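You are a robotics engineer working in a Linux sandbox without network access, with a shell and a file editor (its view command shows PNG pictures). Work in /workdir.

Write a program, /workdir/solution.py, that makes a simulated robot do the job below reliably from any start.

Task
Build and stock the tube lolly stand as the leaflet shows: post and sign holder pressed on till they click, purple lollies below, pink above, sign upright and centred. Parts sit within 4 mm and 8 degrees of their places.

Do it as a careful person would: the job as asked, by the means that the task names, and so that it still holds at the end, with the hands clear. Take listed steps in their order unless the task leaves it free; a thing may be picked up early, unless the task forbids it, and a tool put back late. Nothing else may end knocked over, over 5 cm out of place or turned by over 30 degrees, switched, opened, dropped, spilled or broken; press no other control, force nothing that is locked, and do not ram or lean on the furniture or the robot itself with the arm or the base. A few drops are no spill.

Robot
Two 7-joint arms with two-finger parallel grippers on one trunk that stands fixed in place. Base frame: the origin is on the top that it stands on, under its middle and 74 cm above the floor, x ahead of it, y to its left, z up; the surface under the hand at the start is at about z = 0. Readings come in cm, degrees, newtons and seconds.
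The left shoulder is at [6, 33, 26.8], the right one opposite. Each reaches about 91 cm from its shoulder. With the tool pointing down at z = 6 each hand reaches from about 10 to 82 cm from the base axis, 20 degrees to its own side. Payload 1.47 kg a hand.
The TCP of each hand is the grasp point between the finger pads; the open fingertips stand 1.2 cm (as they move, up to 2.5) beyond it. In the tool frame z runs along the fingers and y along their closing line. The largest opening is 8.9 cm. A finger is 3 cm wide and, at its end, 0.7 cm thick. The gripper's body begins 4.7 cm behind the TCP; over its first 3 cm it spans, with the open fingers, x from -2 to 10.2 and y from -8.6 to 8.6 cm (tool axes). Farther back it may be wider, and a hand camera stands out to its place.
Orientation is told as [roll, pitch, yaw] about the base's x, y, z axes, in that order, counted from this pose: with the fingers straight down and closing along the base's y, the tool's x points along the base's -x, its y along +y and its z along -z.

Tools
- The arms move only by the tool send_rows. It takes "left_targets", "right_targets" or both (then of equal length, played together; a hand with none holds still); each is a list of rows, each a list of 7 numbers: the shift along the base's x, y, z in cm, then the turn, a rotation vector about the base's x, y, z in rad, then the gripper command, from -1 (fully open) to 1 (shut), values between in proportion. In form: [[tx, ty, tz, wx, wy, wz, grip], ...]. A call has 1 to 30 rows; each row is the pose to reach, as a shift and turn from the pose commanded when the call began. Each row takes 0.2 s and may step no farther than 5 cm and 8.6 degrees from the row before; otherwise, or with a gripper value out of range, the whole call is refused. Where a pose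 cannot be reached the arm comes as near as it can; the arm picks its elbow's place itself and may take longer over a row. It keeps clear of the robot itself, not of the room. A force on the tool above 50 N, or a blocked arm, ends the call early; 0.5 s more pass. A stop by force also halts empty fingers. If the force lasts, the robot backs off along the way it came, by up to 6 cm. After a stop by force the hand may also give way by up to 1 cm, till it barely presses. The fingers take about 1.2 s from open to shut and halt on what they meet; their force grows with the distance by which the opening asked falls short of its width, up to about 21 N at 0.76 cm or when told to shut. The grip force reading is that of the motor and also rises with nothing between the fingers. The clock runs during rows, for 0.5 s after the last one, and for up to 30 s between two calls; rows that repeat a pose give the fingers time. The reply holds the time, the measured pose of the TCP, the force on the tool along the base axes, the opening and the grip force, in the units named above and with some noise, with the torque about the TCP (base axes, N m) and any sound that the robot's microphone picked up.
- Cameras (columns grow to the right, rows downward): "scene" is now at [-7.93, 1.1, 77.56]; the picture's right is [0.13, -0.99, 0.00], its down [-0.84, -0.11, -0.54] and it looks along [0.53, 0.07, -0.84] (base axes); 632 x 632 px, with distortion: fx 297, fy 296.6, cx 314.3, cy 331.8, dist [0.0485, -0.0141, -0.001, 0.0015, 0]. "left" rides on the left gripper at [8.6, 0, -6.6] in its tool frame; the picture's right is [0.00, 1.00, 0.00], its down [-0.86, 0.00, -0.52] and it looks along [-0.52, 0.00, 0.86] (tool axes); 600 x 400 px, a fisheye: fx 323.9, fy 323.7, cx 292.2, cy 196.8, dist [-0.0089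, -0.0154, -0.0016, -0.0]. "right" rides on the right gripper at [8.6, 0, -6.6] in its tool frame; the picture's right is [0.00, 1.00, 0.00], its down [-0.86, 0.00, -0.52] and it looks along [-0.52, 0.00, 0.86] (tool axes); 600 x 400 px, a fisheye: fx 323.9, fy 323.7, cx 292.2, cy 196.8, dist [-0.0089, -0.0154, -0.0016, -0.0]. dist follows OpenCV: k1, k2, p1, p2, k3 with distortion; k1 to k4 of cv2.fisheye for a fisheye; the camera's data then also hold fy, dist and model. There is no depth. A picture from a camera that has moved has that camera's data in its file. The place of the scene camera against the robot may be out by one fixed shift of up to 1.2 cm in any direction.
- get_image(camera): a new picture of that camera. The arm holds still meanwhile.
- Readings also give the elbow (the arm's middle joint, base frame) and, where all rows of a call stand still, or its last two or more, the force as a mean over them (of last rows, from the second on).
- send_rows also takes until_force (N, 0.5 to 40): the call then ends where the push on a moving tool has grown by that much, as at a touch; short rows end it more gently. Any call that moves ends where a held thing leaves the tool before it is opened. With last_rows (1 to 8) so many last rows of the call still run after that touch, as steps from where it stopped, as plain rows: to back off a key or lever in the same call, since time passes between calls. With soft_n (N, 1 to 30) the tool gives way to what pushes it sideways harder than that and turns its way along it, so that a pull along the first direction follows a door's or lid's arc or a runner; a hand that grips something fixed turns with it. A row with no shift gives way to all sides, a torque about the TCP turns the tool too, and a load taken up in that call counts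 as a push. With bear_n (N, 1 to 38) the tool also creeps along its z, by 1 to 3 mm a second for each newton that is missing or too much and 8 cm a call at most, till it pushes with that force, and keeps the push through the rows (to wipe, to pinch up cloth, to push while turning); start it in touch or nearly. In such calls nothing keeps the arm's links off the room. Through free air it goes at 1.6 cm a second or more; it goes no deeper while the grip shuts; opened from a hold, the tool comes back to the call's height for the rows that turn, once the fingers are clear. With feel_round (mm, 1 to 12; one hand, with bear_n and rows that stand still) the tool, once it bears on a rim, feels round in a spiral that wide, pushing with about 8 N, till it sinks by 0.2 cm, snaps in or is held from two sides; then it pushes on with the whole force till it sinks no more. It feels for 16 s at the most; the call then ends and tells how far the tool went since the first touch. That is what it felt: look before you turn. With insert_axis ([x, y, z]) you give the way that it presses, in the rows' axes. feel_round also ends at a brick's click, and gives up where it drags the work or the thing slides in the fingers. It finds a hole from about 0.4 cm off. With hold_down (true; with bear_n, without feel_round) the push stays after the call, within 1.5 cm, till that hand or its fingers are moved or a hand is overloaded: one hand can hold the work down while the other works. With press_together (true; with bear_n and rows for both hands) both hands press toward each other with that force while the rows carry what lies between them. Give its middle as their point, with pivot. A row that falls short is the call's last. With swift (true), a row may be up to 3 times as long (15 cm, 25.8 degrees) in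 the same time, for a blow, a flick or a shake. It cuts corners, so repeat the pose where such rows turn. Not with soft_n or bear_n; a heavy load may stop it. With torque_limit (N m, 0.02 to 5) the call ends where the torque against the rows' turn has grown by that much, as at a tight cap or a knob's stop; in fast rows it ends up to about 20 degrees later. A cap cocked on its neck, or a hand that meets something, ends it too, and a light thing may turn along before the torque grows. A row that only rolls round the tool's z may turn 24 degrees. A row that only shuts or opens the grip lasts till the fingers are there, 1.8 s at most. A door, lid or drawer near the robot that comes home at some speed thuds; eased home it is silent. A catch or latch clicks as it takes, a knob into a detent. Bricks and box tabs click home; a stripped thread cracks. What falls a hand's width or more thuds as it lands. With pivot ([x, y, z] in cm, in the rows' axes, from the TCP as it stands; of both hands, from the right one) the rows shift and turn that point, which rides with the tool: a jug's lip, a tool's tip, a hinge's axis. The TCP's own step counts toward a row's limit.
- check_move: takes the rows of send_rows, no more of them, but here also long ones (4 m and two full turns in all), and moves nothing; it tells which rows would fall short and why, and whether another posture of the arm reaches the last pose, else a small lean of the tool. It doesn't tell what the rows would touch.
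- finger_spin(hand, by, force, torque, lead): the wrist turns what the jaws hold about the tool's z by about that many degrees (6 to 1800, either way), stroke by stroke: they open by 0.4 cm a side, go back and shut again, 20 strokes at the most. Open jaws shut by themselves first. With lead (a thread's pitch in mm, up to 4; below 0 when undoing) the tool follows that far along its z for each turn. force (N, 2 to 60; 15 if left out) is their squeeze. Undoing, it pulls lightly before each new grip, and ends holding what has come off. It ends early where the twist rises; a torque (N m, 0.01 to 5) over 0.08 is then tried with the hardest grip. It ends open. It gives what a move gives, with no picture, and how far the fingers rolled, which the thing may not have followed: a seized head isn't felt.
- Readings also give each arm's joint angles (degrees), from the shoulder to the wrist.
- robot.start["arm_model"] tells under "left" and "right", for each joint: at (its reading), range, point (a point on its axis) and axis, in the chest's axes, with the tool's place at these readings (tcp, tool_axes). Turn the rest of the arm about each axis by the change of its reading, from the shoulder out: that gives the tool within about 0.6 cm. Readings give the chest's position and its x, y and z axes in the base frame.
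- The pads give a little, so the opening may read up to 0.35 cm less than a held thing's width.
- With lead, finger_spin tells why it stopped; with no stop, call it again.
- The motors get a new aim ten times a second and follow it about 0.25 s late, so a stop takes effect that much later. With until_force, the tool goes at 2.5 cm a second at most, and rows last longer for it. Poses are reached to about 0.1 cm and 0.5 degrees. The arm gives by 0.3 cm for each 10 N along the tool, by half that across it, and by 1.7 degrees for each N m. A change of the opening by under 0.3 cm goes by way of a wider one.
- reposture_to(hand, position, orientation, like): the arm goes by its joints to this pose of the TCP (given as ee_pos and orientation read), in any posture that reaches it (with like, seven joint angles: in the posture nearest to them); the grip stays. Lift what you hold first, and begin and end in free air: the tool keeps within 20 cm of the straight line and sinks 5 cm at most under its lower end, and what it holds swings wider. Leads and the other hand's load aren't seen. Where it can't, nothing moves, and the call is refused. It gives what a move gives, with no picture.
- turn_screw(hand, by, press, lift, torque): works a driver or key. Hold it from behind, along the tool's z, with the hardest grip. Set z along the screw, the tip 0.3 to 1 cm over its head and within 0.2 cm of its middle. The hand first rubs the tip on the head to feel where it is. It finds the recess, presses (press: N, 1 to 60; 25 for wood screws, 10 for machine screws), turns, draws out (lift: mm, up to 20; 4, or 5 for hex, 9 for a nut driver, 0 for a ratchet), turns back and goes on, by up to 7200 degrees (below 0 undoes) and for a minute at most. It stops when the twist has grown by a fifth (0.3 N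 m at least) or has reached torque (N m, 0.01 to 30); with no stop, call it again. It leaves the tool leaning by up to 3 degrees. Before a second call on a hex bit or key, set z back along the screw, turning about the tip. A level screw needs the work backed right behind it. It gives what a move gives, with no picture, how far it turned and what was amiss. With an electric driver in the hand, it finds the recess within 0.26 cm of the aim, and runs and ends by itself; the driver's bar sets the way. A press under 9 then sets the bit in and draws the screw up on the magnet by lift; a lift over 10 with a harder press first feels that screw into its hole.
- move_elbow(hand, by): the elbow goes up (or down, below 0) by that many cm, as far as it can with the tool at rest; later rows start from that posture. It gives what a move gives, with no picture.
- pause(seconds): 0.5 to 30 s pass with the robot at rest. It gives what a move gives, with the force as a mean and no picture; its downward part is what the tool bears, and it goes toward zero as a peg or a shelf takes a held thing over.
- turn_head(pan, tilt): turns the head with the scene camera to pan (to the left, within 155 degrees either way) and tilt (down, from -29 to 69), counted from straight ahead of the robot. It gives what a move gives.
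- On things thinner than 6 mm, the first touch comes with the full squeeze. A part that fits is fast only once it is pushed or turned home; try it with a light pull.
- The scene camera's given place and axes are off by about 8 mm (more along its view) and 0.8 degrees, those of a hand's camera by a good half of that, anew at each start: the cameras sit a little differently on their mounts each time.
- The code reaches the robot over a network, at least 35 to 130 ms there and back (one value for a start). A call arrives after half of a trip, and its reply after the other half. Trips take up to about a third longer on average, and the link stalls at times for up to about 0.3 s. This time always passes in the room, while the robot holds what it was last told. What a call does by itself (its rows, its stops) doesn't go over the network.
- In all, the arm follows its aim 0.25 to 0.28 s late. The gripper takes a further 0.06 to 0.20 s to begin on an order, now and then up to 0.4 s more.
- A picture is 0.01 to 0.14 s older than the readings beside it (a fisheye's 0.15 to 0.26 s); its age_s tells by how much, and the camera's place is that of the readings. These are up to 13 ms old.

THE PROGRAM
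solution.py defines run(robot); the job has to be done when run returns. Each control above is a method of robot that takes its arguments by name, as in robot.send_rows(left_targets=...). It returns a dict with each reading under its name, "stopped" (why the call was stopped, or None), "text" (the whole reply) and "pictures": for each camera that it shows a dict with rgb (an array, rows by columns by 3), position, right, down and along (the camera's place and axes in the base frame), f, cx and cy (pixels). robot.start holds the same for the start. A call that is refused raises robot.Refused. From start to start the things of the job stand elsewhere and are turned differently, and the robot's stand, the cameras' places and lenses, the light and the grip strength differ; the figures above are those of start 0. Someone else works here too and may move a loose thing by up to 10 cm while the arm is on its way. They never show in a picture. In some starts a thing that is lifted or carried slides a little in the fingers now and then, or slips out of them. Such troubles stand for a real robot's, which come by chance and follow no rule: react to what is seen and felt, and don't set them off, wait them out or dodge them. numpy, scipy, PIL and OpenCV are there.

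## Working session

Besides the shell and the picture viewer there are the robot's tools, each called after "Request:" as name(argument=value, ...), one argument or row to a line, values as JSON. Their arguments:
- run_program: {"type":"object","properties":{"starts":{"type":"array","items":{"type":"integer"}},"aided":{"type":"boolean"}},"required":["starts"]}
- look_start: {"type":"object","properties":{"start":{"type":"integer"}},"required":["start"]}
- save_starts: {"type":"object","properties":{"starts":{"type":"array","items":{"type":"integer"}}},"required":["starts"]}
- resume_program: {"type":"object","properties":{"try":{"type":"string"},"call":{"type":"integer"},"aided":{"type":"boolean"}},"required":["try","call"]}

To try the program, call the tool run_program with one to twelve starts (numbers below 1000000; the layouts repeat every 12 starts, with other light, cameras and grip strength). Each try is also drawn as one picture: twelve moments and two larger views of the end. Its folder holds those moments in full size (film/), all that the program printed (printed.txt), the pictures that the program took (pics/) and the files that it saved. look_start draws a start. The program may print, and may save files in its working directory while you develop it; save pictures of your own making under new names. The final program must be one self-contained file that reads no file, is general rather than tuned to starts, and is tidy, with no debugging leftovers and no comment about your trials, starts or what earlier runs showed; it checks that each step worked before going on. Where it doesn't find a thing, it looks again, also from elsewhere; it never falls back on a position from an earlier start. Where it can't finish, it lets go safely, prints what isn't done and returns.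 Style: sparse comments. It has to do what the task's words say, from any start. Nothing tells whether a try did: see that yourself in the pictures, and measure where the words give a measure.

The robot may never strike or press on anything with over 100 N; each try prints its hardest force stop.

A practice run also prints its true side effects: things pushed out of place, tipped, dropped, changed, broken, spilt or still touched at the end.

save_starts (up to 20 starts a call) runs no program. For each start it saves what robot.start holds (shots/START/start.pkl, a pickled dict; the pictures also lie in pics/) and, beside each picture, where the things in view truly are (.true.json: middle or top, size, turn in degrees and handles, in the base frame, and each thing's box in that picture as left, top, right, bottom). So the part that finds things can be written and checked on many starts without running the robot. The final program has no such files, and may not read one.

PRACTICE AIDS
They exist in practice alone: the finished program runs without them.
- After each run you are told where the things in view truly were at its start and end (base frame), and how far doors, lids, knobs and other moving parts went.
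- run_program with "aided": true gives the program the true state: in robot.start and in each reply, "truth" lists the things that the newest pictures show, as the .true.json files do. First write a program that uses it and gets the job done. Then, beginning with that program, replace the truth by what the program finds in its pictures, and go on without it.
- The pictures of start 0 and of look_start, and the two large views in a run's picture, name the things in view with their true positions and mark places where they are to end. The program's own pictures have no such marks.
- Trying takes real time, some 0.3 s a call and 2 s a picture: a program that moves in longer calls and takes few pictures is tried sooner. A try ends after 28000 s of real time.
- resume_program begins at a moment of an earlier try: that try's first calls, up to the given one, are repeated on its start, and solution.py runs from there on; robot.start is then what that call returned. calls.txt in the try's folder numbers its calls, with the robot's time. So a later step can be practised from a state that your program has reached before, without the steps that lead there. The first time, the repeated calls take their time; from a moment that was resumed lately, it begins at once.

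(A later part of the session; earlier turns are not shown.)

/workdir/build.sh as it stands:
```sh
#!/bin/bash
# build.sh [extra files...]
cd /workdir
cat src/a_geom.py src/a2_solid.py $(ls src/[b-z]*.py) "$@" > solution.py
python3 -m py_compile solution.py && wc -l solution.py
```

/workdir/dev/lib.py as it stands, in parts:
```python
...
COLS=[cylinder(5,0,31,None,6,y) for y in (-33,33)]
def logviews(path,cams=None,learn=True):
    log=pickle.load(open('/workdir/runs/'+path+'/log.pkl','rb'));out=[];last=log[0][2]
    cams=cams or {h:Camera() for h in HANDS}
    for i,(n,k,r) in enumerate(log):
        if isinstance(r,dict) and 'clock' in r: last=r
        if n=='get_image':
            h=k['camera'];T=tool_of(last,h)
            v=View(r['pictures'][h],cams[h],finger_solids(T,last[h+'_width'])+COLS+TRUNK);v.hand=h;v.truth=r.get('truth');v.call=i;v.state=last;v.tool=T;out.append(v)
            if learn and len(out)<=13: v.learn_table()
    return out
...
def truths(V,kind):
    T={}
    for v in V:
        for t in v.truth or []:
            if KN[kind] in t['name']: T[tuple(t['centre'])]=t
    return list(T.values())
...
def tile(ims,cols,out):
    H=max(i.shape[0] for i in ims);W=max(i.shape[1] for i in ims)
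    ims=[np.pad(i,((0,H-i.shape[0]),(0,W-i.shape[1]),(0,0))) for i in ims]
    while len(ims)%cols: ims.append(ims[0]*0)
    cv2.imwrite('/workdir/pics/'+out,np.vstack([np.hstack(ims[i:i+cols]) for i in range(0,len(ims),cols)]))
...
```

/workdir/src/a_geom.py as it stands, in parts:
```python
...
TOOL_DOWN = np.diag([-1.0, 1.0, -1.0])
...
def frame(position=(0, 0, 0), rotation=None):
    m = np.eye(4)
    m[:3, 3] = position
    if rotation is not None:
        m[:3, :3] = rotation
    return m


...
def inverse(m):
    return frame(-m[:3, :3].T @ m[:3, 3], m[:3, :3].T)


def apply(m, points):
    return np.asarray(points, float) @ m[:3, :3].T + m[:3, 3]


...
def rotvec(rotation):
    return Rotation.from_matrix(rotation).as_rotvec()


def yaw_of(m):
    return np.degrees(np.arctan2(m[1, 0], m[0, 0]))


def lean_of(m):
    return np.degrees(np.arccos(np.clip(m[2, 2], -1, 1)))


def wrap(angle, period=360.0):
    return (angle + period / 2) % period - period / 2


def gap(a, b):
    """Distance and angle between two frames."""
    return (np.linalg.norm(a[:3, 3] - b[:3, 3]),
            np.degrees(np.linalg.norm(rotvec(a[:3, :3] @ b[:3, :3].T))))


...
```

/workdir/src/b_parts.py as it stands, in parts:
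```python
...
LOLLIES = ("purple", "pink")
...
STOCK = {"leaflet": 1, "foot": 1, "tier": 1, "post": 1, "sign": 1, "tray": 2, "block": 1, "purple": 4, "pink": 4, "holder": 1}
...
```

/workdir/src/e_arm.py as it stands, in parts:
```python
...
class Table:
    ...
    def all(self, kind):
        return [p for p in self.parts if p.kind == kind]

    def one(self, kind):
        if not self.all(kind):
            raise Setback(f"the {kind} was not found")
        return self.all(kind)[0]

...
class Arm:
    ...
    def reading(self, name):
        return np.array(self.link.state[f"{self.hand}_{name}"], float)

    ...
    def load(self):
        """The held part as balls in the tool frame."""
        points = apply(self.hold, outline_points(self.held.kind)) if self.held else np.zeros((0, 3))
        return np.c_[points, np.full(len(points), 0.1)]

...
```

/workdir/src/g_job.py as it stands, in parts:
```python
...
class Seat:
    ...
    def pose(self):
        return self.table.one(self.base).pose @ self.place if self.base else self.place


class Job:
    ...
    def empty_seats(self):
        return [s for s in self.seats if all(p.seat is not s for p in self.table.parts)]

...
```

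```bash
cd /workdir && df -h . | tail -1 && cat > dev/rec.py <<'E'


# ---- development recorder
import pickle as _pk, traceback as _tb
np.set_printoptions(precision=2,suppress=True,linewidth=200)
_KN={'foot':'weighted stand foot','tier':'upper tier','sign':'stand sign','post':'stand post','holder':'sign holder','purple':'purple tube lolly','pink':'pink tube lolly','leaflet':'leaflet','tray':'lolly tray','block':'parts block','rest':'sign rest'}
_HT={'foot':1.9,'tier':1.2,'sign':4.5,'post':7.35,'holder':3.9,'purple':4,'pink':4,'tray':1.1,'block':1.3,'rest':1}
_OUT=[]
def _say(*a): _OUT.append('%4d '%(len(REC.log)-1)+' '.join(str(x) for x in a))
def _err(kind,pose,last=2):
    c=apply(pose,(9.65,0,13.3) if kind=='leaflet' else (0,0,_HT[kind]))
    T=[t for tr in REC.truths[:-last-1:-1] for t in tr if _KN[kind] in t['name']]
    if not T: return str(c)
    t=min(T,key=lambda t:np.linalg.norm(c-t['centre']))
    return 'err'+str(np.r_[c-t['centre'],0 if kind in LOLLIES else wrap(yaw_of(pose)-t['yaw']+(90 if kind=='leaflet' else 0),90 if kind=='tray' else 180),lean_of(pose)-t['tilt']])
class _Rec:
    def __init__(s, robot):
        s._r=robot; s.start=robot.start; s.Refused=robot.Refused; s.log=[('start',{},robot.start)]; s.truths=[];s.fits=[];s.marks=[]
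    def __getattr__(s,name):
        f=getattr(s._r,name)
        def call(**k):
            try: r=f(**k)
            except s.Refused as e:
                s.log.append((name,k,str(e))); _say('  [refused %s: %s]'%(name,str(e)[:200])); raise
            s.log.append((name,k,r))
            if name=='get_image': s.truths.append(r.get('truth') or [])
            extra=[l for l in r['text'].split('\n') if not l.startswith(('left','right','chest','head','clock','taken','truth'))]
            extra=[l for l in extra if 'as much as was asked' not in l]
            if extra: _say('  [%s %s]'%(name,extra))
            return r
        return call
_fit_part=fit_part
def fit_part(views,kind,*a,**k):
    f=_fit_part(views,kind,*a,**k);REC.fits.append((kind,f.support,np.array(f.each),f.count,f.pose));del REC.fits[:-30];return f
def _last(kind,pose):
    F=[f for f in REC.fits if f[0]==kind and np.allclose(f[4],pose)] or [f for f in REC.fits if f[0]==kind]
    return 'sup %s n%d'%(F[-1][2],F[-1][3]) if F else ''
def _wrap(cls,name,after,before=None):
    raw=cls.__dict__[name];f=raw.__func__ if isinstance(raw,staticmethod) else raw
    def g(*a,**k):
        b=before(*a,**k) if before else None
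        try: r=f(*a,**k)
        except Setback as e: _say('  !',name,e);raise
        after(r,b,*a,**k);return r
    setattr(cls,name,staticmethod(g) if isinstance(raw,staticmethod) else g)
def _mark(j,tag): REC.marks.append((len(REC.log)-1,tag,[(p.kind,p.pose,bool(p.seat),p.lost) for p in j.table.parts],{a.hand:(a.camera.mount,a.held and (a.held.kind,a.hold)) for a in j.arms}))
def _stock(r,b,j,views):
    _mark(j,'stock')
    _say('STOCK',len(views),'views; edges',j.table.right,j.table.left,[np.r_[a.camera.mount[:3,3],np.degrees(rotvec(a.camera.mount[:3,:3]))] for a in j.arms] if not b else '')
    for p in j.table.parts:
        e=_err(p.kind,p.pose,len(views)+8)
        if not e.startswith('err') or np.abs(np.array(e[4:-1].split(),float)*(1,1,1,.06,.06)).max()>(1.2 if p.kind=='leaflet' else .25) or lean_of(p.pose)>3: _say('     ',p.kind,'seated'*bool(p.seat),p.pose[:3,3],'lean %.0f'%lean_of(p.pose),e)
    _say('      missing',[k for k,n in STOCK.items() if len(j.table.all(k))<n],'empty',len(j.empty_seats()))
_wrap(Job,'take_stock',_stock,lambda j,v:j.calibrated)
def _pick0(j,g): _say('PICK',g.kind,g.arm.hand,g.source[:3,3],'lean %.0f cost %.1f pitch %.0f'%(lean_of(g.source),g.total,lean_of(g.pose@frame(rotation=TOOL_DOWN))))
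def _pick1(r,b,j,g): _mark(j,'picked');_say('   picked',r,'w',g.arm.width)
_wrap(Job,'pick',_pick1,_pick0)
def _shut(a):
    F=REC.fits[-1];F=max([f for f in REC.fits[-9:] if f[0]=='post'],key=lambda f:f[1]) if F[0]=='post' else F
    _say('   hover',_err(F[0],F[4],3),'sup',F[2],'n',F[3])
_wrap(Arm,'shut',lambda *a:None,_shut)
def _base(r,b,j,seat,views):
    if seat.base: p=j.table.one(seat.base);_say('   base',_err(p.kind,p.pose),_last(p.kind,p.pose),'moved %.2f'%gap(b,p.pose)[0])
_wrap(Job,'sight_base',_base,lambda j,s,v:s.base and j.table.one(s.base).pose)
def _hold(r,b,j,a,views):
    _mark(j,'hold');d=a.hold@inverse(b)
    _say('   hold',_err(a.held.kind,a.held.pose),_last(a.held.kind,a.held.pose),'tip moved',(a.hold-b)[:3,3],'swing %.1f'%np.degrees(rotvec(d[:3,:3])[1]))
_wrap(Job,'sight_hold',_hold,lambda j,a,v:a.hold)
_wrap(Job,'push_home',lambda r,b,j,a,s:_say('   push',r,'off',(a.held.pose-s.pose)[:3,3],'F',a.reading('contact_force')))
def _place(r,b,j,a,s): _mark(j,'placed');_say('   placed',r,'seat'*bool(b.seat),_err(b.kind,b.pose),_last(b.kind,b.pose))
_wrap(Job,'place',_place,lambda j,a,s:a.held)
_wrap(Job,'call_witness',lambda r,b,j,a,s:r or _say('   no witness'))
_run=run
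def run(robot):
    global REC
    REC=_Rec(robot); t=time.time(); c=time.process_time()
    try: _run(REC)
    except Exception: _say(_tb.format_exc());print(_tb.format_exc()[-600:])
    finally:
        if not hasattr(robot,'replay'):
            REC.log[0][2]['pictures'].pop('scene',None)
            for n,k,r in REC.log:
                for p in (r.get('pictures') or {}).values() if isinstance(r,dict) else (): p['png']=cv2.imencode('.png',p.pop('rgb'))[1].tobytes()
            _pk.dump(REC.log,open('log.pkl','wb'));_pk.dump(REC.marks,open('marks.pkl','wb'));open('dev.txt','w').write('\n'.join(_OUT)+'\n')
        print('calls %d, real %.0f s, cpu %.0f s'%(len(REC.log),time.time()-t,time.process_time()-c))
E
./build.sh dev/rec.py
```

```text
/dev/vda        252G  1.8G   80G   3% /
1662 solution.py
```

Request:
run_program(
  starts=[0],
  aided=true,
)

```text
start 0: the program ran to its end; ended at 2048 s after 1110 calls; force stops 0; side effects: none; picture: runs/010_start0/film.png
truly, at the start (base frame, cm): weighted stand foot middle [36.8, -4.1, 1.9], turned 82.0 degrees; upper tier middle [35.0, 17.2, 1.2], turned 46.0 degrees; stand sign middle [20.5, -8.8, 5.1], turned -68.0 degrees; purple tube lolly middle [30.7, 51.3, 4.0], turned -66.0 degrees; purple tube lolly middle [48.6, 39.6, 4.0], turned -71.0 degrees; purple tube lolly middle [22.3, 19.3, 4.0], turned 115.0 degrees; purple tube lolly middle [46.8, 28.1, 4.0], turned 18.0 degrees; pink tube lolly middle [14.6, -18.0, 4.0], turned 124.0 degrees; pink tube lolly middle [31.0, -16.5, 4.0], turned 3.0 degrees; pink tube lolly middle [20.2, -16.9, 4.0], turned 93.0 degrees; pink tube lolly middle [37.7, -36.1, 4.0], turned -101.0 degrees; stand post middle [19.4, 11.4, 8.2], turned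 -108.0 degrees; sign holder middle [3.4, 17.2, 3.9], turned -92.0 degrees; leaflet middle [59.6, 10.8, 13.3], turned -90.0 degrees; grape lolly tray middle [33.0, 39.0, 1.1], turned -90.0 degrees; strawberry lolly tray middle [33.0, -25.0, 1.1], turned -90.0 degrees
truly, at the end (base frame, cm): weighted stand foot middle [36.8, -4.1, 1.9], turned 82.0 degrees; upper tier middle [36.8, -4.2, 13.8], turned -102.0 degrees; stand sign middle [20.5, -8.8, 5.1], turned -68.0 degrees; purple tube lolly middle [30.3, -3.2, 5.8], turned -151.0 degrees; purple tube lolly middle [37.7, 2.4, 5.8], turned -125.0 degrees; purple tube lolly middle [35.8, -10.7, 5.8], turned 121.0 degrees; purple tube lolly middle [43.4, -5.0, 5.8], turned 40.0 degrees; pink tube lolly middle [29.0, 8.9, 4.0], turned 116.0 degrees; pink tube lolly middle [40.2, -1.9, 17.0], turned -2.0 degrees; pink tube lolly middle [34.5, -0.7, 17.0], turned -57.0 degrees; pink tube lolly middle [34.1, -5.7, 17.5], turned -73.0 degrees; stand post middle [36.8, -4.1, 9.4], turned -99.0 degrees; sign holder middle [36.9, -4.1, 19.0], turned -98.0 degrees; grape lolly tray middle [33.0, 39.0, 1.1], turned -90.0 degrees; strawberry lolly tray middle [33.0, -25.0, 1.1], turned -90.0 degrees; leaflet middle [59.6, 10.8, 13.3], turned -90.0 degrees
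Looking again, as the tier is not where it was.
Looking again, as no tier part was found.
Looking again, as the tier is not where it was.
Looking again, as the tier is not where it was.
Looking again, as the tier is not where it was.
Looking again, as no tier part was found.
Looking again, as no tier part was found.
Looking again, as no tier part was found.
Looking again, as no tier part was found.
Looking again, as no tier part was found.
Looking again, as no tier part was found.
Looking again, as no tier part was found.
Looking again, as no tier part was found.
Looking again, as no tier part was found.
Not done: tier, holder, pink, pink, pink, pink, sign
calls 1111, real 1956 s, cpu 489 s
```

```bash
cd /workdir; head -150 runs/010_start0/dev.txt | cut -c1-190
```

```text
head: cannot open 'runs/010_start0/dev.txt' for reading: No such file or directory
```

View /workdir/runs/010_start0/film.png

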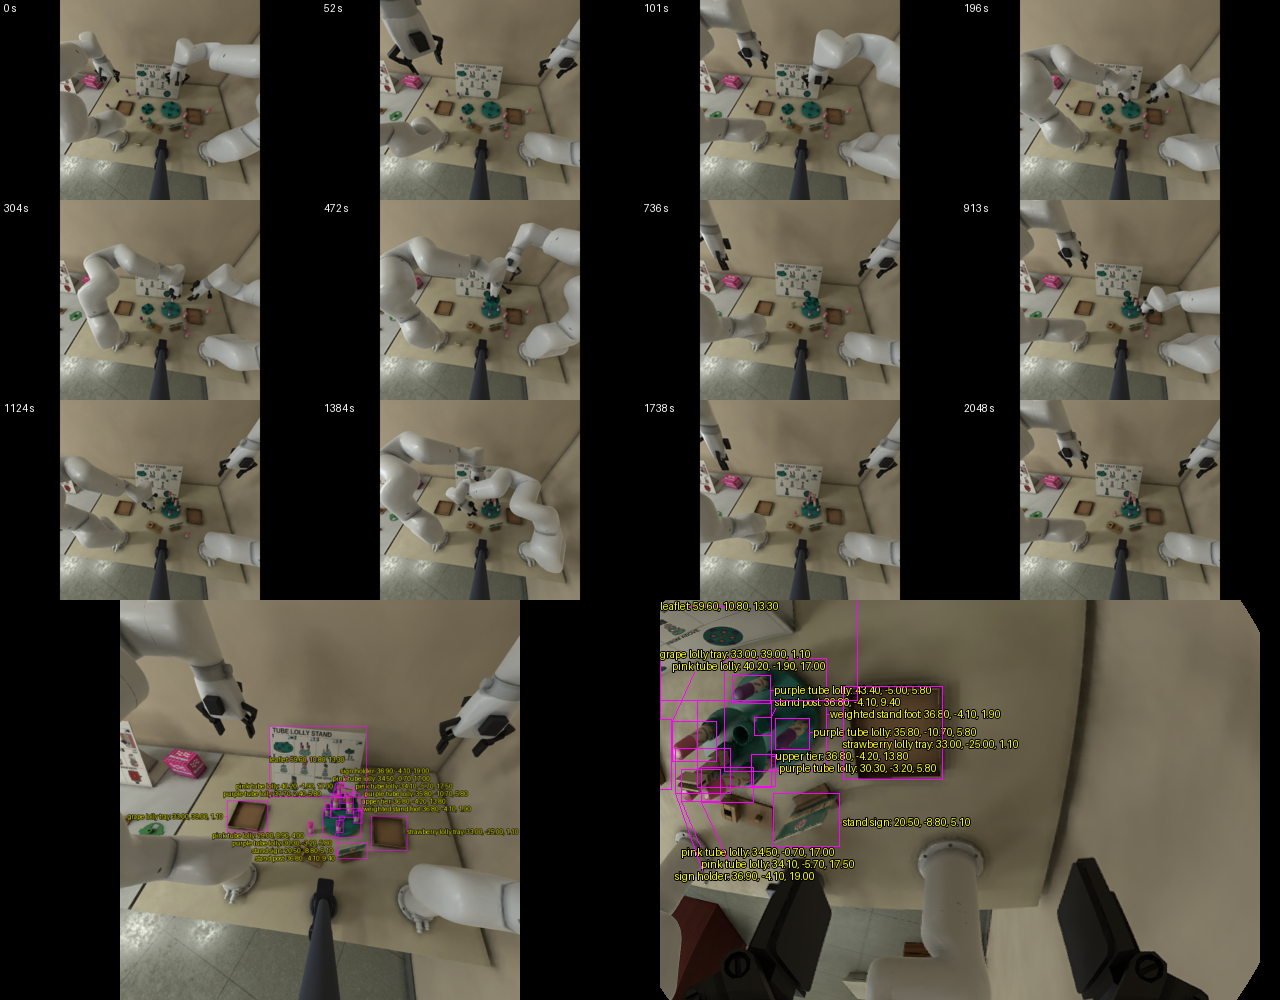

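```bash
cd /workdir && ls -la runs/010_start0 | head -20; ls runs/010_start0/pics | wc -l; ls runs/010_start0/pics | head -5; cat runs/010_start0/printed.txt | tail -5
```

```text
total 1184
drwxr-xr-x  4 agent agent    4096 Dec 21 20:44 .
drwxr-xr-x 22 agent agent    4096 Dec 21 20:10 ..
-rw-r--r--  1 agent agent   25724 Jan  1  1970 calls.txt
drwxr-xr-x  2 agent agent    4096 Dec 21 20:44 film
-rw-r--r--  1 agent agent 1058464 Jan  1  1970 film.png
drwxr-xr-x  2 agent agent   20480 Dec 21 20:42 pics
-rw-r--r--  1 agent agent     700 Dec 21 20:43 printed.txt
-rw-r--r--  1 agent agent   83277 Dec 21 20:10 solution.py
656
000_left.json
000_left.png
000_right.json
000_right.png
000_scene.json
Looking again, as no tier part was found.
Looking again, as no tier part was found.
Looking again, as no tier part was found.
Not done: tier, holder, pink, pink, pink, pink, sign
calls 1111, real 1956 s, cpu 489 s
```

```bash
cd /workdir && ls runs/010_start0/pics | sed -n 7,14p; cat runs/010_start0/pics/010_*.json | head -c 900; echo; grep -n get_image runs/010_start0/calls.txt | awk '{print NR":"$0}' | sed -n '20,100p' | awk -F: '{printf "%s:%s  ",$1,$3}' | sed 's/ s get_image//g'; ls -la runs/009_start0 runs/006_start0 | grep pkl
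```

```text
009_left.json
009_left.png
013_left.json
013_left.png
021_left.json
021_left.png
025_left.json
025_left.png

20:70 163.6  21:72 166.9  22:76 177.3  23:86 196.0  24:87 196.4  25:94 204.1  26:95 204.5  27:102 213.7  28:103 214.1  29:107 222.8  30:118 241.8  31:119 242.3  32:123 245.8  33:124 246.2  34:130 252.8  35:131 253.2  36:135 258.1  37:136 258.6  38:143 265.7  39:144 266.2  40:150 275.2  41:151 275.7  42:156 286.3  43:167 305.3  44:168 305.7  45:173 314.1  46:174 314.6  47:179 325.2  48:189 343.1  49:190 343.5  50:197 352.7  51:198 353.1  52:202 357.9  53:203 358.4  54:207 363.1  55:208 363.6  56:216 374.1  57:217 374.6  58:222 385.9  59:224 387.8  60:226 389.4  61:236 407.1  62:237 407.6  63:248 428.9  64:258 446.4  65:259 446.9  66:266 455.1  67:267 455.5  68:272 462.2  69:273 462.6  70:278 468.6  71:279 469.1  72:283 475.2  73:284 475.7  74:291 484.1  75:292 484.5  76:296 490.0  77:297 490.5  78:301 495.6  79:302 496.0  80:313 515.1  81:314 515.5  82:322 525.0  83:323 525.5  84:329 534.5  85:339 551.8  86:340 552.2  87:345 557.2  88:346 557.7  89:353 565.6  90:354 566.1  91:360 572.9  92:361 573.4  93:366 579.1  94:367 579.6  95:375 593.1  96:376 593.5  97:381 602.5  98:391 618.5  99:392 619.0  100:397 623.4  -rw-r--r--  1 agent agent 10920768 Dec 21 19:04 log.pkl
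-rw-r--r--  1 agent agent 25764032 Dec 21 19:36 log.pkl
-rw-r--r--  1 agent agent     1639 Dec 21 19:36 tags.pklcat: 'runs/010_start0/pics/010_*.json': No such file or directory
```

```bash
cd /workdir && cat runs/010_start0/pics/009_left.json | head -c 700; echo; ls runs/010_start0/pics/*.png | xargs -n1 basename | sed 's/.png//' | sed -n '60,135p' | tr '\n' ' '; head -12 runs/010_start0/calls.txt
```

```text
{"position": [44.41, 38.0, 41.22], "right": [0.0004, -1.0, -0.0011], "down": [-0.8963, -0.0008, 0.4434], "along": [-0.4434, 0.0008, -0.8963], "f": 323.9, "cx": 292.2, "cy": 196.8, "fy": 323.7, "dist": [-0.0089, -0.0154, -0.0016, -0.0], "model": "fisheye", "age_s": 0.203}
1090_right 1092_right 1094_right 1097_right 1100_right 1104_right 1107_left 110_left 1111_left 1114_left 1116_left 1119_left 111_right 1122_left 1125_left 1129_right 1133_right 1137_right 1139_right 1141_right 1143_right 1146_left 1148_left 1150_left 1152_left 1154_left 1156_left 1158_left 1161_right 1164_right 1166_right 1169_right 1171_right 1175_right 118_left 119_right 127_left 128_right 133_left 145_left 146_right 151_left 152_right 158_left 159_right 164_left 165_right 172_left 173_right 180_left 181_right 186_left 199_left 200_right 205_left 206_right 212_right 223_right 224_left 231_right 232_left 237_right 238_left 242_right 243_left 251_right 252_left 258_left 260_left 262_left 273_left 274_right 286_left 297_left 298_right 305_left 1 1.9 s send_rows
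2 6.6 s reposture_to
3 8.2 s send_rows
4 11.8 s reposture_to
5 12.9 s send_rows
6 14.2 s reposture_to
7 14.6 s get_image
8 17.3 s reposture_to
9 20.6 s send_rows
10 21.0 s get_image
11 24.3 s send_rows
12 26.4 s reposture_to
```

```bash
cd /workdir && cat >> dev/lib.py <<'E'
def picfiles(run): return sorted([f for f in glob.glob('/workdir/runs/%s/pics/*.png'%run) if not os.path.basename(f).startswith('000_')],key=lambda f:int(os.path.basename(f).split('_')[0]))
def readpic(f):
    import json
    p=json.load(open(f[:-4]+'.json'));p['rgb']=cv2.imread(f)[...,::-1].copy();return p
def rawsheet(run,idx,cols=4,scale=.55,out='a.png'):
    F=picfiles(run);ims=[]
    for i in idx:
        im=cv2.resize((255*(cv2.imread(F[i])/255.)**(1/1.3)).astype(np.uint8),None,fx=scale,fy=scale,interpolation=cv2.INTER_AREA);cv2.putText(im,'%d %s'%(i,os.path.basename(F[i])[:-4]),(3,14),0,.45,(0,255,255));ims.append(im)
    tile(ims,cols,out)
E
python3 -c "
exec(open('/workdir/dev/lib.py').read())
rawsheet('010_start0',range(60,84))"
```

```text
(no output)
```

View /workdir/pics/a.png

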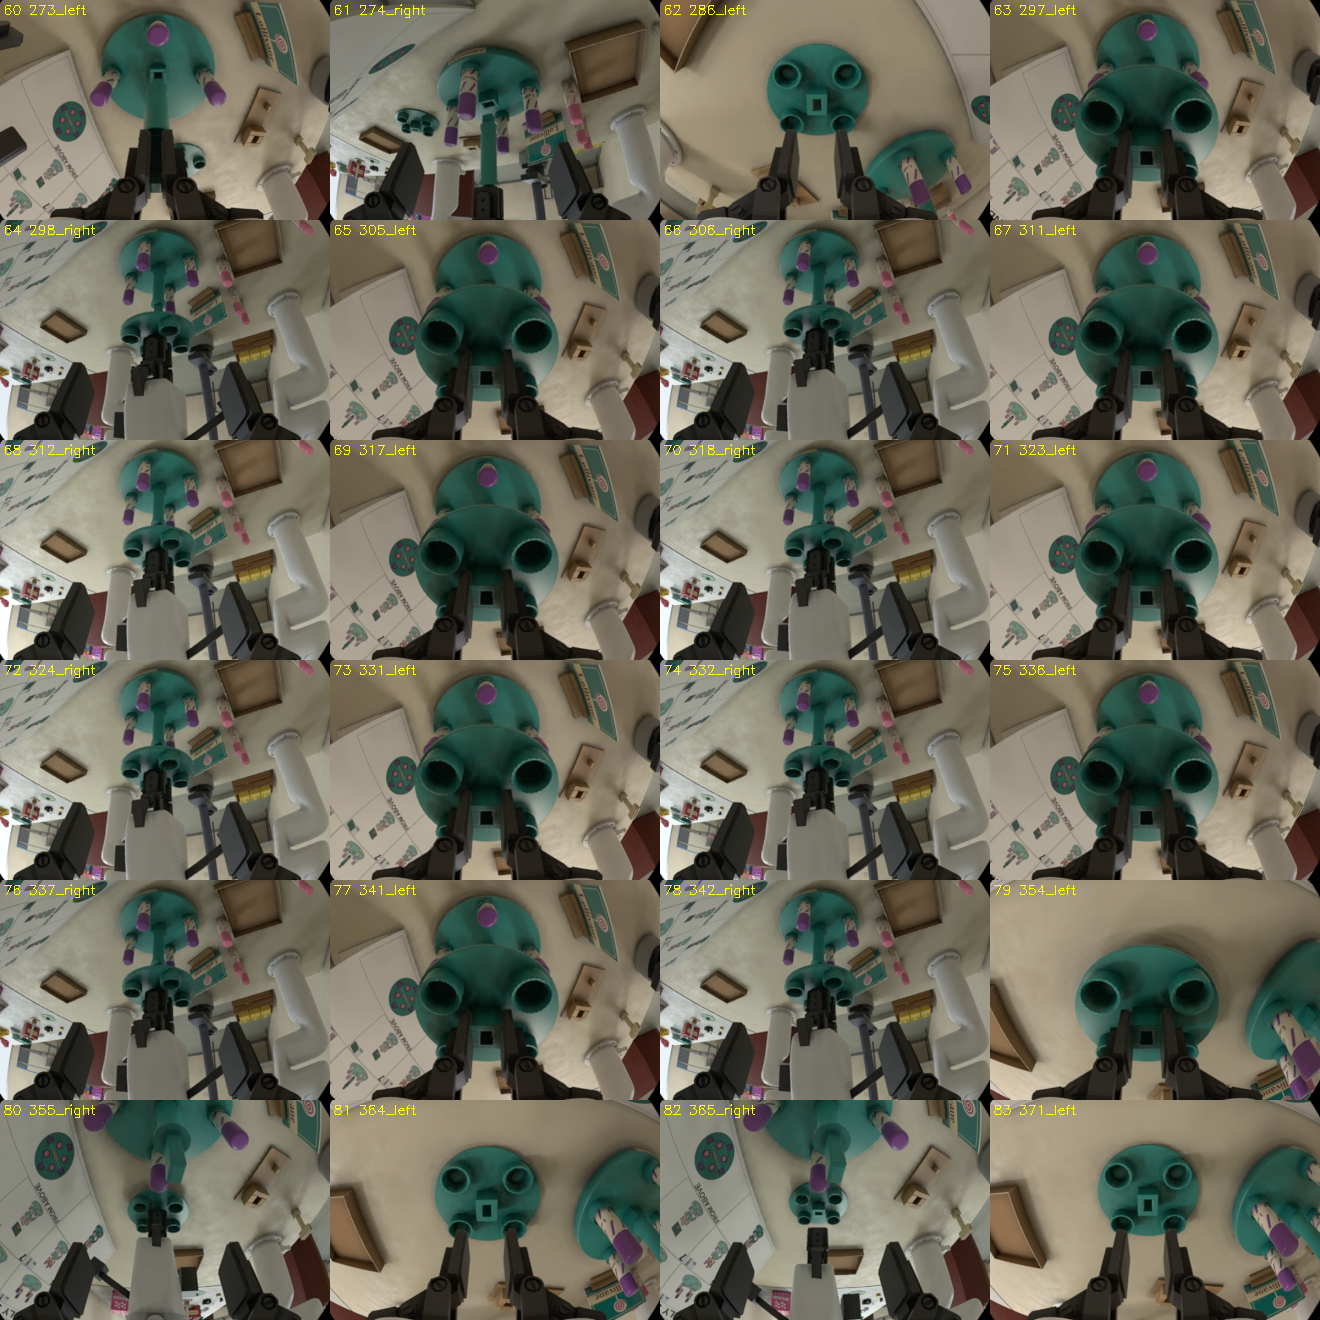

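```bash
cd /workdir && python3 - <<'E'
def sub(path,a,b,n=1):
    s=open(path).read(); assert s.count(a)>=1,(path,a); open(path,'w').write(s.replace(a,b) if n==0 else s.replace(a,b,n))
sub('dev/rec.py',"""            REC.log[0][2]['pictures'].pop('scene',None)
""","""            open('dev.txt','w').write('\\n'.join(_OUT)+'\\n')
""")
sub('dev/rec.py',"p['png']=cv2.imencode('.png',p.pop('rgb'))[1].tobytes()","p.pop('rgb',None)")
sub('dev/rec.py',""";open('dev.txt','w').write('\\n'.join(_OUT)+'\\n')
        print""","""
        print""")
sub('dev/rec.py',"""        def call(**k):
""","""        def call(**k):
            if len(s.log)>_LIMIT: raise RuntimeError('call limit')
""")
sub('dev/rec.py',"_OUT=[]\n","_OUT=[];_LIMIT=900\n")
sub('dev/rec.py',"print(_tb.format_exc()[-600:])","print(_tb.format_exc()[-200:])")
sub('dev/lib.py',"""    log=pickle.load(open('/workdir/runs/'+path+'/log.pkl','rb'));out=[]""","""    log=loadlog(path);out=[]""")
sub('dev/lib.py',"def logviews(","""def loadlog(path):
    log=pickle.load(open('/workdir/runs/'+path+'/log.pkl','rb'));F=iter(picfiles(path))
    for n,k,r in log:
        if n=='get_image' and 'rgb' not in r['pictures'][k['camera']]: r['pictures'][k['camera']]['rgb']=cv2.imread(next(F))[...,::-1].copy()
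    return log
def logviews(""")
E
echo "_LIMIT=400" > /tmp/lim.py; ./build.sh dev/rec.py /tmp/lim.py
```

```text
1664 solution.py
```

Request:
run_program(
  starts=[0,3],
  aided=true,
)

```text
start 0: the program ran to its end; ended at 640 s after 400 calls; force stops 0; side effects: stand tier is still touched; picture: runs/011_start0/film.png
truly, at the start (base frame, cm): weighted stand foot middle [36.8, -4.1, 1.9], turned 82.0 degrees; upper tier middle [35.0, 17.2, 1.2], turned 46.0 degrees; stand sign middle [20.5, -8.8, 5.1], turned -68.0 degrees; purple tube lolly middle [30.7, 51.3, 4.0], turned -66.0 degrees; purple tube lolly middle [48.6, 39.6, 4.0], turned -71.0 degrees; purple tube lolly middle [22.3, 19.3, 4.0], turned 115.0 degrees; purple tube lolly middle [46.8, 28.1, 4.0], turned 18.0 degrees; pink tube lolly middle [14.6, -18.0, 4.0], turned 124.0 degrees; pink tube lolly middle [31.0, -16.5, 4.0], turned 3.0 degrees; pink tube lolly middle [20.2, -16.9, 4.0], turned 93.0 degrees; pink tube lolly middle [37.7, -36.1, 4.0], turned -101.0 degrees; stand post middle [19.4, 11.4, 8.2], turned -108.0 degrees; sign holder middle [3.4, 17.2, 3.9], turned -92.0 degrees; leaflet middle [59.6, 10.8, 13.3], turned -90.0 degrees; grape lolly tray middle [33.0, 39.0, 1.1], turned -90.0 degrees; strawberry lolly tray middle [33.0, -25.0, 1.1], turned -90.0 degrees
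truly, at the end (base frame, cm): weighted stand foot middle [36.8, -4.1, 1.9], turned 82.0 degrees; upper tier middle [35.2, 17.2, 4.8], turned 46.0 degrees; stand sign middle [20.5, -8.8, 5.1], turned -68.0 degrees; purple tube lolly middle [30.3, -3.3, 5.8], turned -151.0 degrees; purple tube lolly middle [37.7, 2.5, 5.8], turned -125.0 degrees; purple tube lolly middle [35.8, -10.7, 5.8], turned 122.0 degrees; purple tube lolly middle [43.3, -5.1, 5.8], turned 41.0 degrees; pink tube lolly middle [14.6, -18.0, 4.0], turned 124.0 degrees; pink tube lolly middle [31.0, -16.5, 4.0], turned 3.0 degrees; pink tube lolly middle [20.2, -16.9, 4.0], turned 93.0 degrees; pink tube lolly middle [37.7, -36.1, 4.0], turned -101.0 degrees; stand post middle [36.8, -4.1, 9.4], turned -98.0 degrees; sign holder middle [3.4, 17.2, 3.9], turned -92.0 degrees; parts block middle [18.4, 8.0, 1.3], turned -107.0 degrees; grape lolly tray middle [33.0, 39.0, 1.1], turned -90.0 degrees; leaflet middle [59.6, 10.8, 13.3], turned -90.0 degrees
Looking again, as the post part could not be put down.
e)(**arguments)
  File "solution.py", line 1599, in call
    if len(s.log)>_LIMIT: raise RuntimeError('call limit')
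                          ^^^^^^^^^^^^^^^^^^^^^^^^^^^^^^^^
RuntimeError: call limit

calls 401, real 634 s, cpu 96 s

start 3: the program ran to its end; ended at 670 s after 400 calls; force stops 0; side effects: none; picture: runs/011_start3/film.png
truly, at the start (base frame, cm): weighted stand foot middle [36.8, 5.2, 1.9], turned -97.0 degrees; upper tier middle [17.4, 23.2, 1.2], turned 96.0 degrees; stand sign middle [16.3, -14.7, 5.1], turned -63.0 degrees; purple tube lolly middle [54.4, 40.1, 4.0], turned -158.0 degrees; purple tube lolly middle [15.2, 13.3, 4.0], turned 74.0 degrees; purple tube lolly middle [31.8, 32.3, 4.4], turned -62.0 degrees; purple tube lolly middle [33.8, 19.6, 4.0], turned 64.0 degrees; pink tube lolly middle [50.0, -23.4, 4.0], turned 96.0 degrees; pink tube lolly middle [45.5, -28.9, 4.0], turned -65.0 degrees; pink tube lolly middle [37.4, -10.2, 4.0], turned 164.0 degrees; pink tube lolly middle [33.7, -16.1, 4.0], turned -132.0 degrees; stand post middle [21.8, 6.5, 8.2], turned -91.0 degrees; sign holder middle [14.3, -4.8, 3.9], turned 36.0 degrees; grape lolly tray middle [37.3, 30.8, 1.1], turned -89.0 degrees; leaflet middle [59.2, 3.6, 13.3], turned -94.0 degrees; parts block middle [21.8, 3.0, 1.3], turned -91.0 degrees
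truly, at the end (base frame, cm): weighted stand foot middle [36.8, 5.2, 1.9], turned -97.0 degrees; upper tier middle [36.8, 5.2, 13.9], turned 82.0 degrees; stand sign middle [16.3, -14.7, 5.1], turned -63.0 degrees; purple tube lolly middle [36.1, -1.3, 5.8], turned 90.0 degrees; purple tube lolly middle [30.3, 5.9, 5.8], turned 112.0 degrees; purple tube lolly middle [43.4, 4.4, 5.8], turned -99.0 degrees; purple tube lolly middle [37.6, 11.7, 5.8], turned 117.0 degrees; pink tube lolly middle [50.0, -23.4, 4.0], turned 96.0 degrees; pink tube lolly middle [45.5, -28.9, 4.0], turned -65.0 degrees; pink tube lolly middle [37.4, -10.2, 4.0], turned 164.0 degrees; pink tube lolly middle [33.5, 2.6, 16.9], turned -154.0 degrees; stand post middle [36.8, 5.2, 9.4], turned -97.0 degrees; sign holder middle [36.8, 5.2, 19.0], turned 83.0 degrees; strawberry lolly tray middle [33.0, -30.0, 1.1], turned -90.0 degrees; sign rest middle [16.3, -14.7, 1.0], turned -63.0 degrees; leaflet middle [59.2, 3.6, 13.3], turned -94.0 degrees
e)(**arguments)
  File "solution.py", line 1599, in call
    if len(s.log)>_LIMIT: raise RuntimeError('call limit')
                          ^^^^^^^^^^^^^^^^^^^^^^^^^^^^^^^^
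RuntimeError: call limit

calls 401, real 686 s, cpu 127 s
```

```bash
cd /workdir; cut -c1-170 runs/011_start0/dev.txt | head -130
```

```text
cut: runs/011_start0/dev.txt: No such file or directory
```

```bash
cd /workdir && ls -la runs/011_start0 runs/011_start3; tail -3 runs/011_start0/printed.txt
```

```text
runs/011_start0:
total 1136
drwxr-xr-x  4 agent agent    4096 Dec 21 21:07 .
drwxr-xr-x 24 agent agent    4096 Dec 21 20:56 ..
-rw-r--r--  1 agent agent    8839 Jan  1  1970 calls.txt
drwxr-xr-x  2 agent agent    4096 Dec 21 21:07 film
-rw-r--r--  1 agent agent 1032527 Jan  1  1970 film.png
drwxr-xr-x  2 agent agent   12288 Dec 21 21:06 pics
-rw-r--r--  1 agent agent     288 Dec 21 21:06 printed.txt
-rw-r--r--  1 agent agent   83284 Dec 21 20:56 solution.py

runs/011_start3:
total 956
drwxr-xr-x  4 agent agent   4096 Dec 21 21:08 .
drwxr-xr-x 24 agent agent   4096 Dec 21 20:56 ..
-rw-r--r--  1 agent agent   8837 Jan  1  1970 calls.txt
drwxr-xr-x  2 agent agent   4096 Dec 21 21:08 film
-rw-r--r--  1 agent agent 851496 Jan  1  1970 film.png
drwxr-xr-x  2 agent agent  12288 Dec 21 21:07 pics
-rw-r--r--  1 agent agent    234 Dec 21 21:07 printed.txt
-rw-r--r--  1 agent agent  83284 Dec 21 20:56 solution.py
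RuntimeError: call limit

calls 401, real 634 s, cpu 96 s
```

```bash
cd /workdir && sed -i "s/if not hasattr(robot,'replay'):/if type(robot).__name__!='Replay':/; s/print(_tb.format_exc()\[-200:\])/print(_tb.format_exc().strip().split('\\\\n')[-1])/" dev/rec.py && grep -n "Replay\|format_exc" dev/rec.py; echo "_LIMIT=8" > /tmp/lim.py; ./build.sh dev/rec.py /tmp/lim.py
```

```text
79:    except Exception: _say(_tb.format_exc());print(_tb.format_exc().strip().split('\n')[-1])
81:        if type(robot).__name__!='Replay':
1664 solution.py
```

Request:
run_program(
  starts=[0],
  aided=true,
)

```text
start 0: the program ran to its end; ended at 16 s after 8 calls; force stops 0; side effects: none; picture: runs/012_start0/film.png
truly, at the start (base frame, cm): weighted stand foot middle [36.8, -4.1, 1.9], turned 82.0 degrees; upper tier middle [35.0, 17.2, 1.2], turned 46.0 degrees; stand sign middle [20.5, -8.8, 5.1], turned -68.0 degrees; purple tube lolly middle [30.7, 51.3, 4.0], turned -66.0 degrees; purple tube lolly middle [48.6, 39.6, 4.0], turned -71.0 degrees; purple tube lolly middle [22.3, 19.3, 4.0], turned 115.0 degrees; purple tube lolly middle [46.8, 28.1, 4.0], turned 18.0 degrees; pink tube lolly middle [14.6, -18.0, 4.0], turned 124.0 degrees; pink tube lolly middle [31.0, -16.5, 4.0], turned 3.0 degrees; pink tube lolly middle [20.2, -16.9, 4.0], turned 93.0 degrees; pink tube lolly middle [37.7, -36.1, 4.0], turned -101.0 degrees; stand post middle [19.4, 11.4, 8.2], turned -108.0 degrees; sign holder middle [3.4, 17.2, 3.9], turned -92.0 degrees; leaflet middle [59.6, 10.8, 13.3], turned -90.0 degrees; grape lolly tray middle [33.0, 39.0, 1.1], turned -90.0 degrees; strawberry lolly tray middle [33.0, -25.0, 1.1], turned -90.0 degrees
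truly, at the end (base frame, cm): weighted stand foot middle [36.8, -4.1, 1.9], turned 82.0 degrees; upper tier middle [35.0, 17.2, 1.2], turned 46.0 degrees; stand sign middle [20.5, -8.8, 5.1], turned -68.0 degrees; purple tube lolly middle [30.7, 51.3, 4.0], turned -66.0 degrees; purple tube lolly middle [48.6, 39.6, 4.0], turned -71.0 degrees; purple tube lolly middle [22.3, 19.3, 4.0], turned 115.0 degrees; purple tube lolly middle [46.8, 28.1, 4.0], turned 18.0 degrees; pink tube lolly middle [14.6, -18.0, 4.0], turned 124.0 degrees; pink tube lolly middle [31.0, -16.5, 4.0], turned 3.0 degrees; pink tube lolly middle [20.2, -16.9, 4.0], turned 93.0 degrees; pink tube lolly middle [37.7, -36.1, 4.0], turned -101.0 degrees; stand post middle [19.4, 11.4, 8.2], turned -108.0 degrees; sign holder middle [3.4, 17.2, 3.9], turned -92.0 degrees; strawberry lolly tray middle [33.0, -25.0, 1.1], turned -90.0 degrees
RuntimeError: call limit
calls 9, real 13 s, cpu 1 s
```

```bash
cd /workdir && ls runs/012_start0; python3 -c "
exec(open('/workdir/dev/lib.py').read())
print(len(picfiles('011_start0')))
rawsheet('011_start0',range(57,85))"
```

```text
calls.txt
dev.txt
film
film.png
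log.pkl
marks.pkl
pics
printed.txt
solution.py
99
```

View /workdir/pics/a.png

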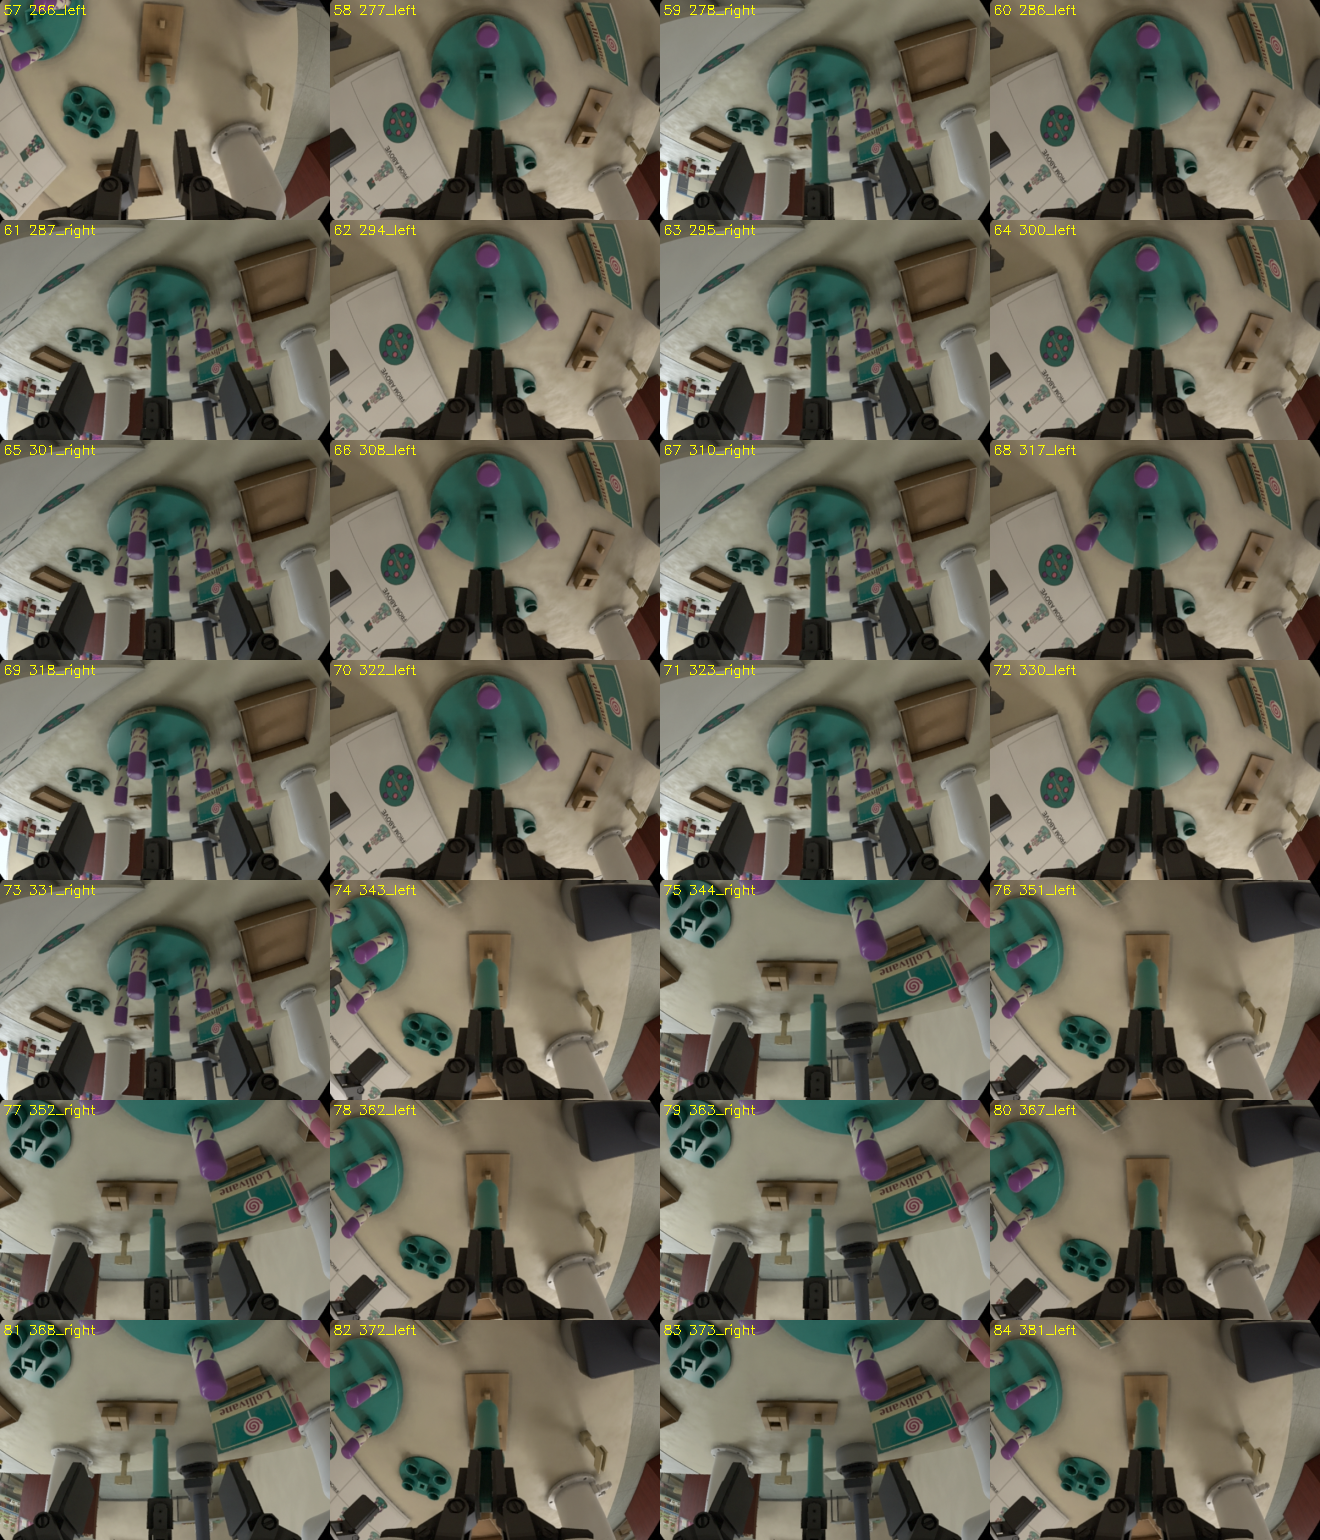

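```bash
cd /workdir && echo "_LIMIT=600" > /tmp/lim.py; ./build.sh dev/rec.py /tmp/lim.py
```

```text
1664 solution.py
```

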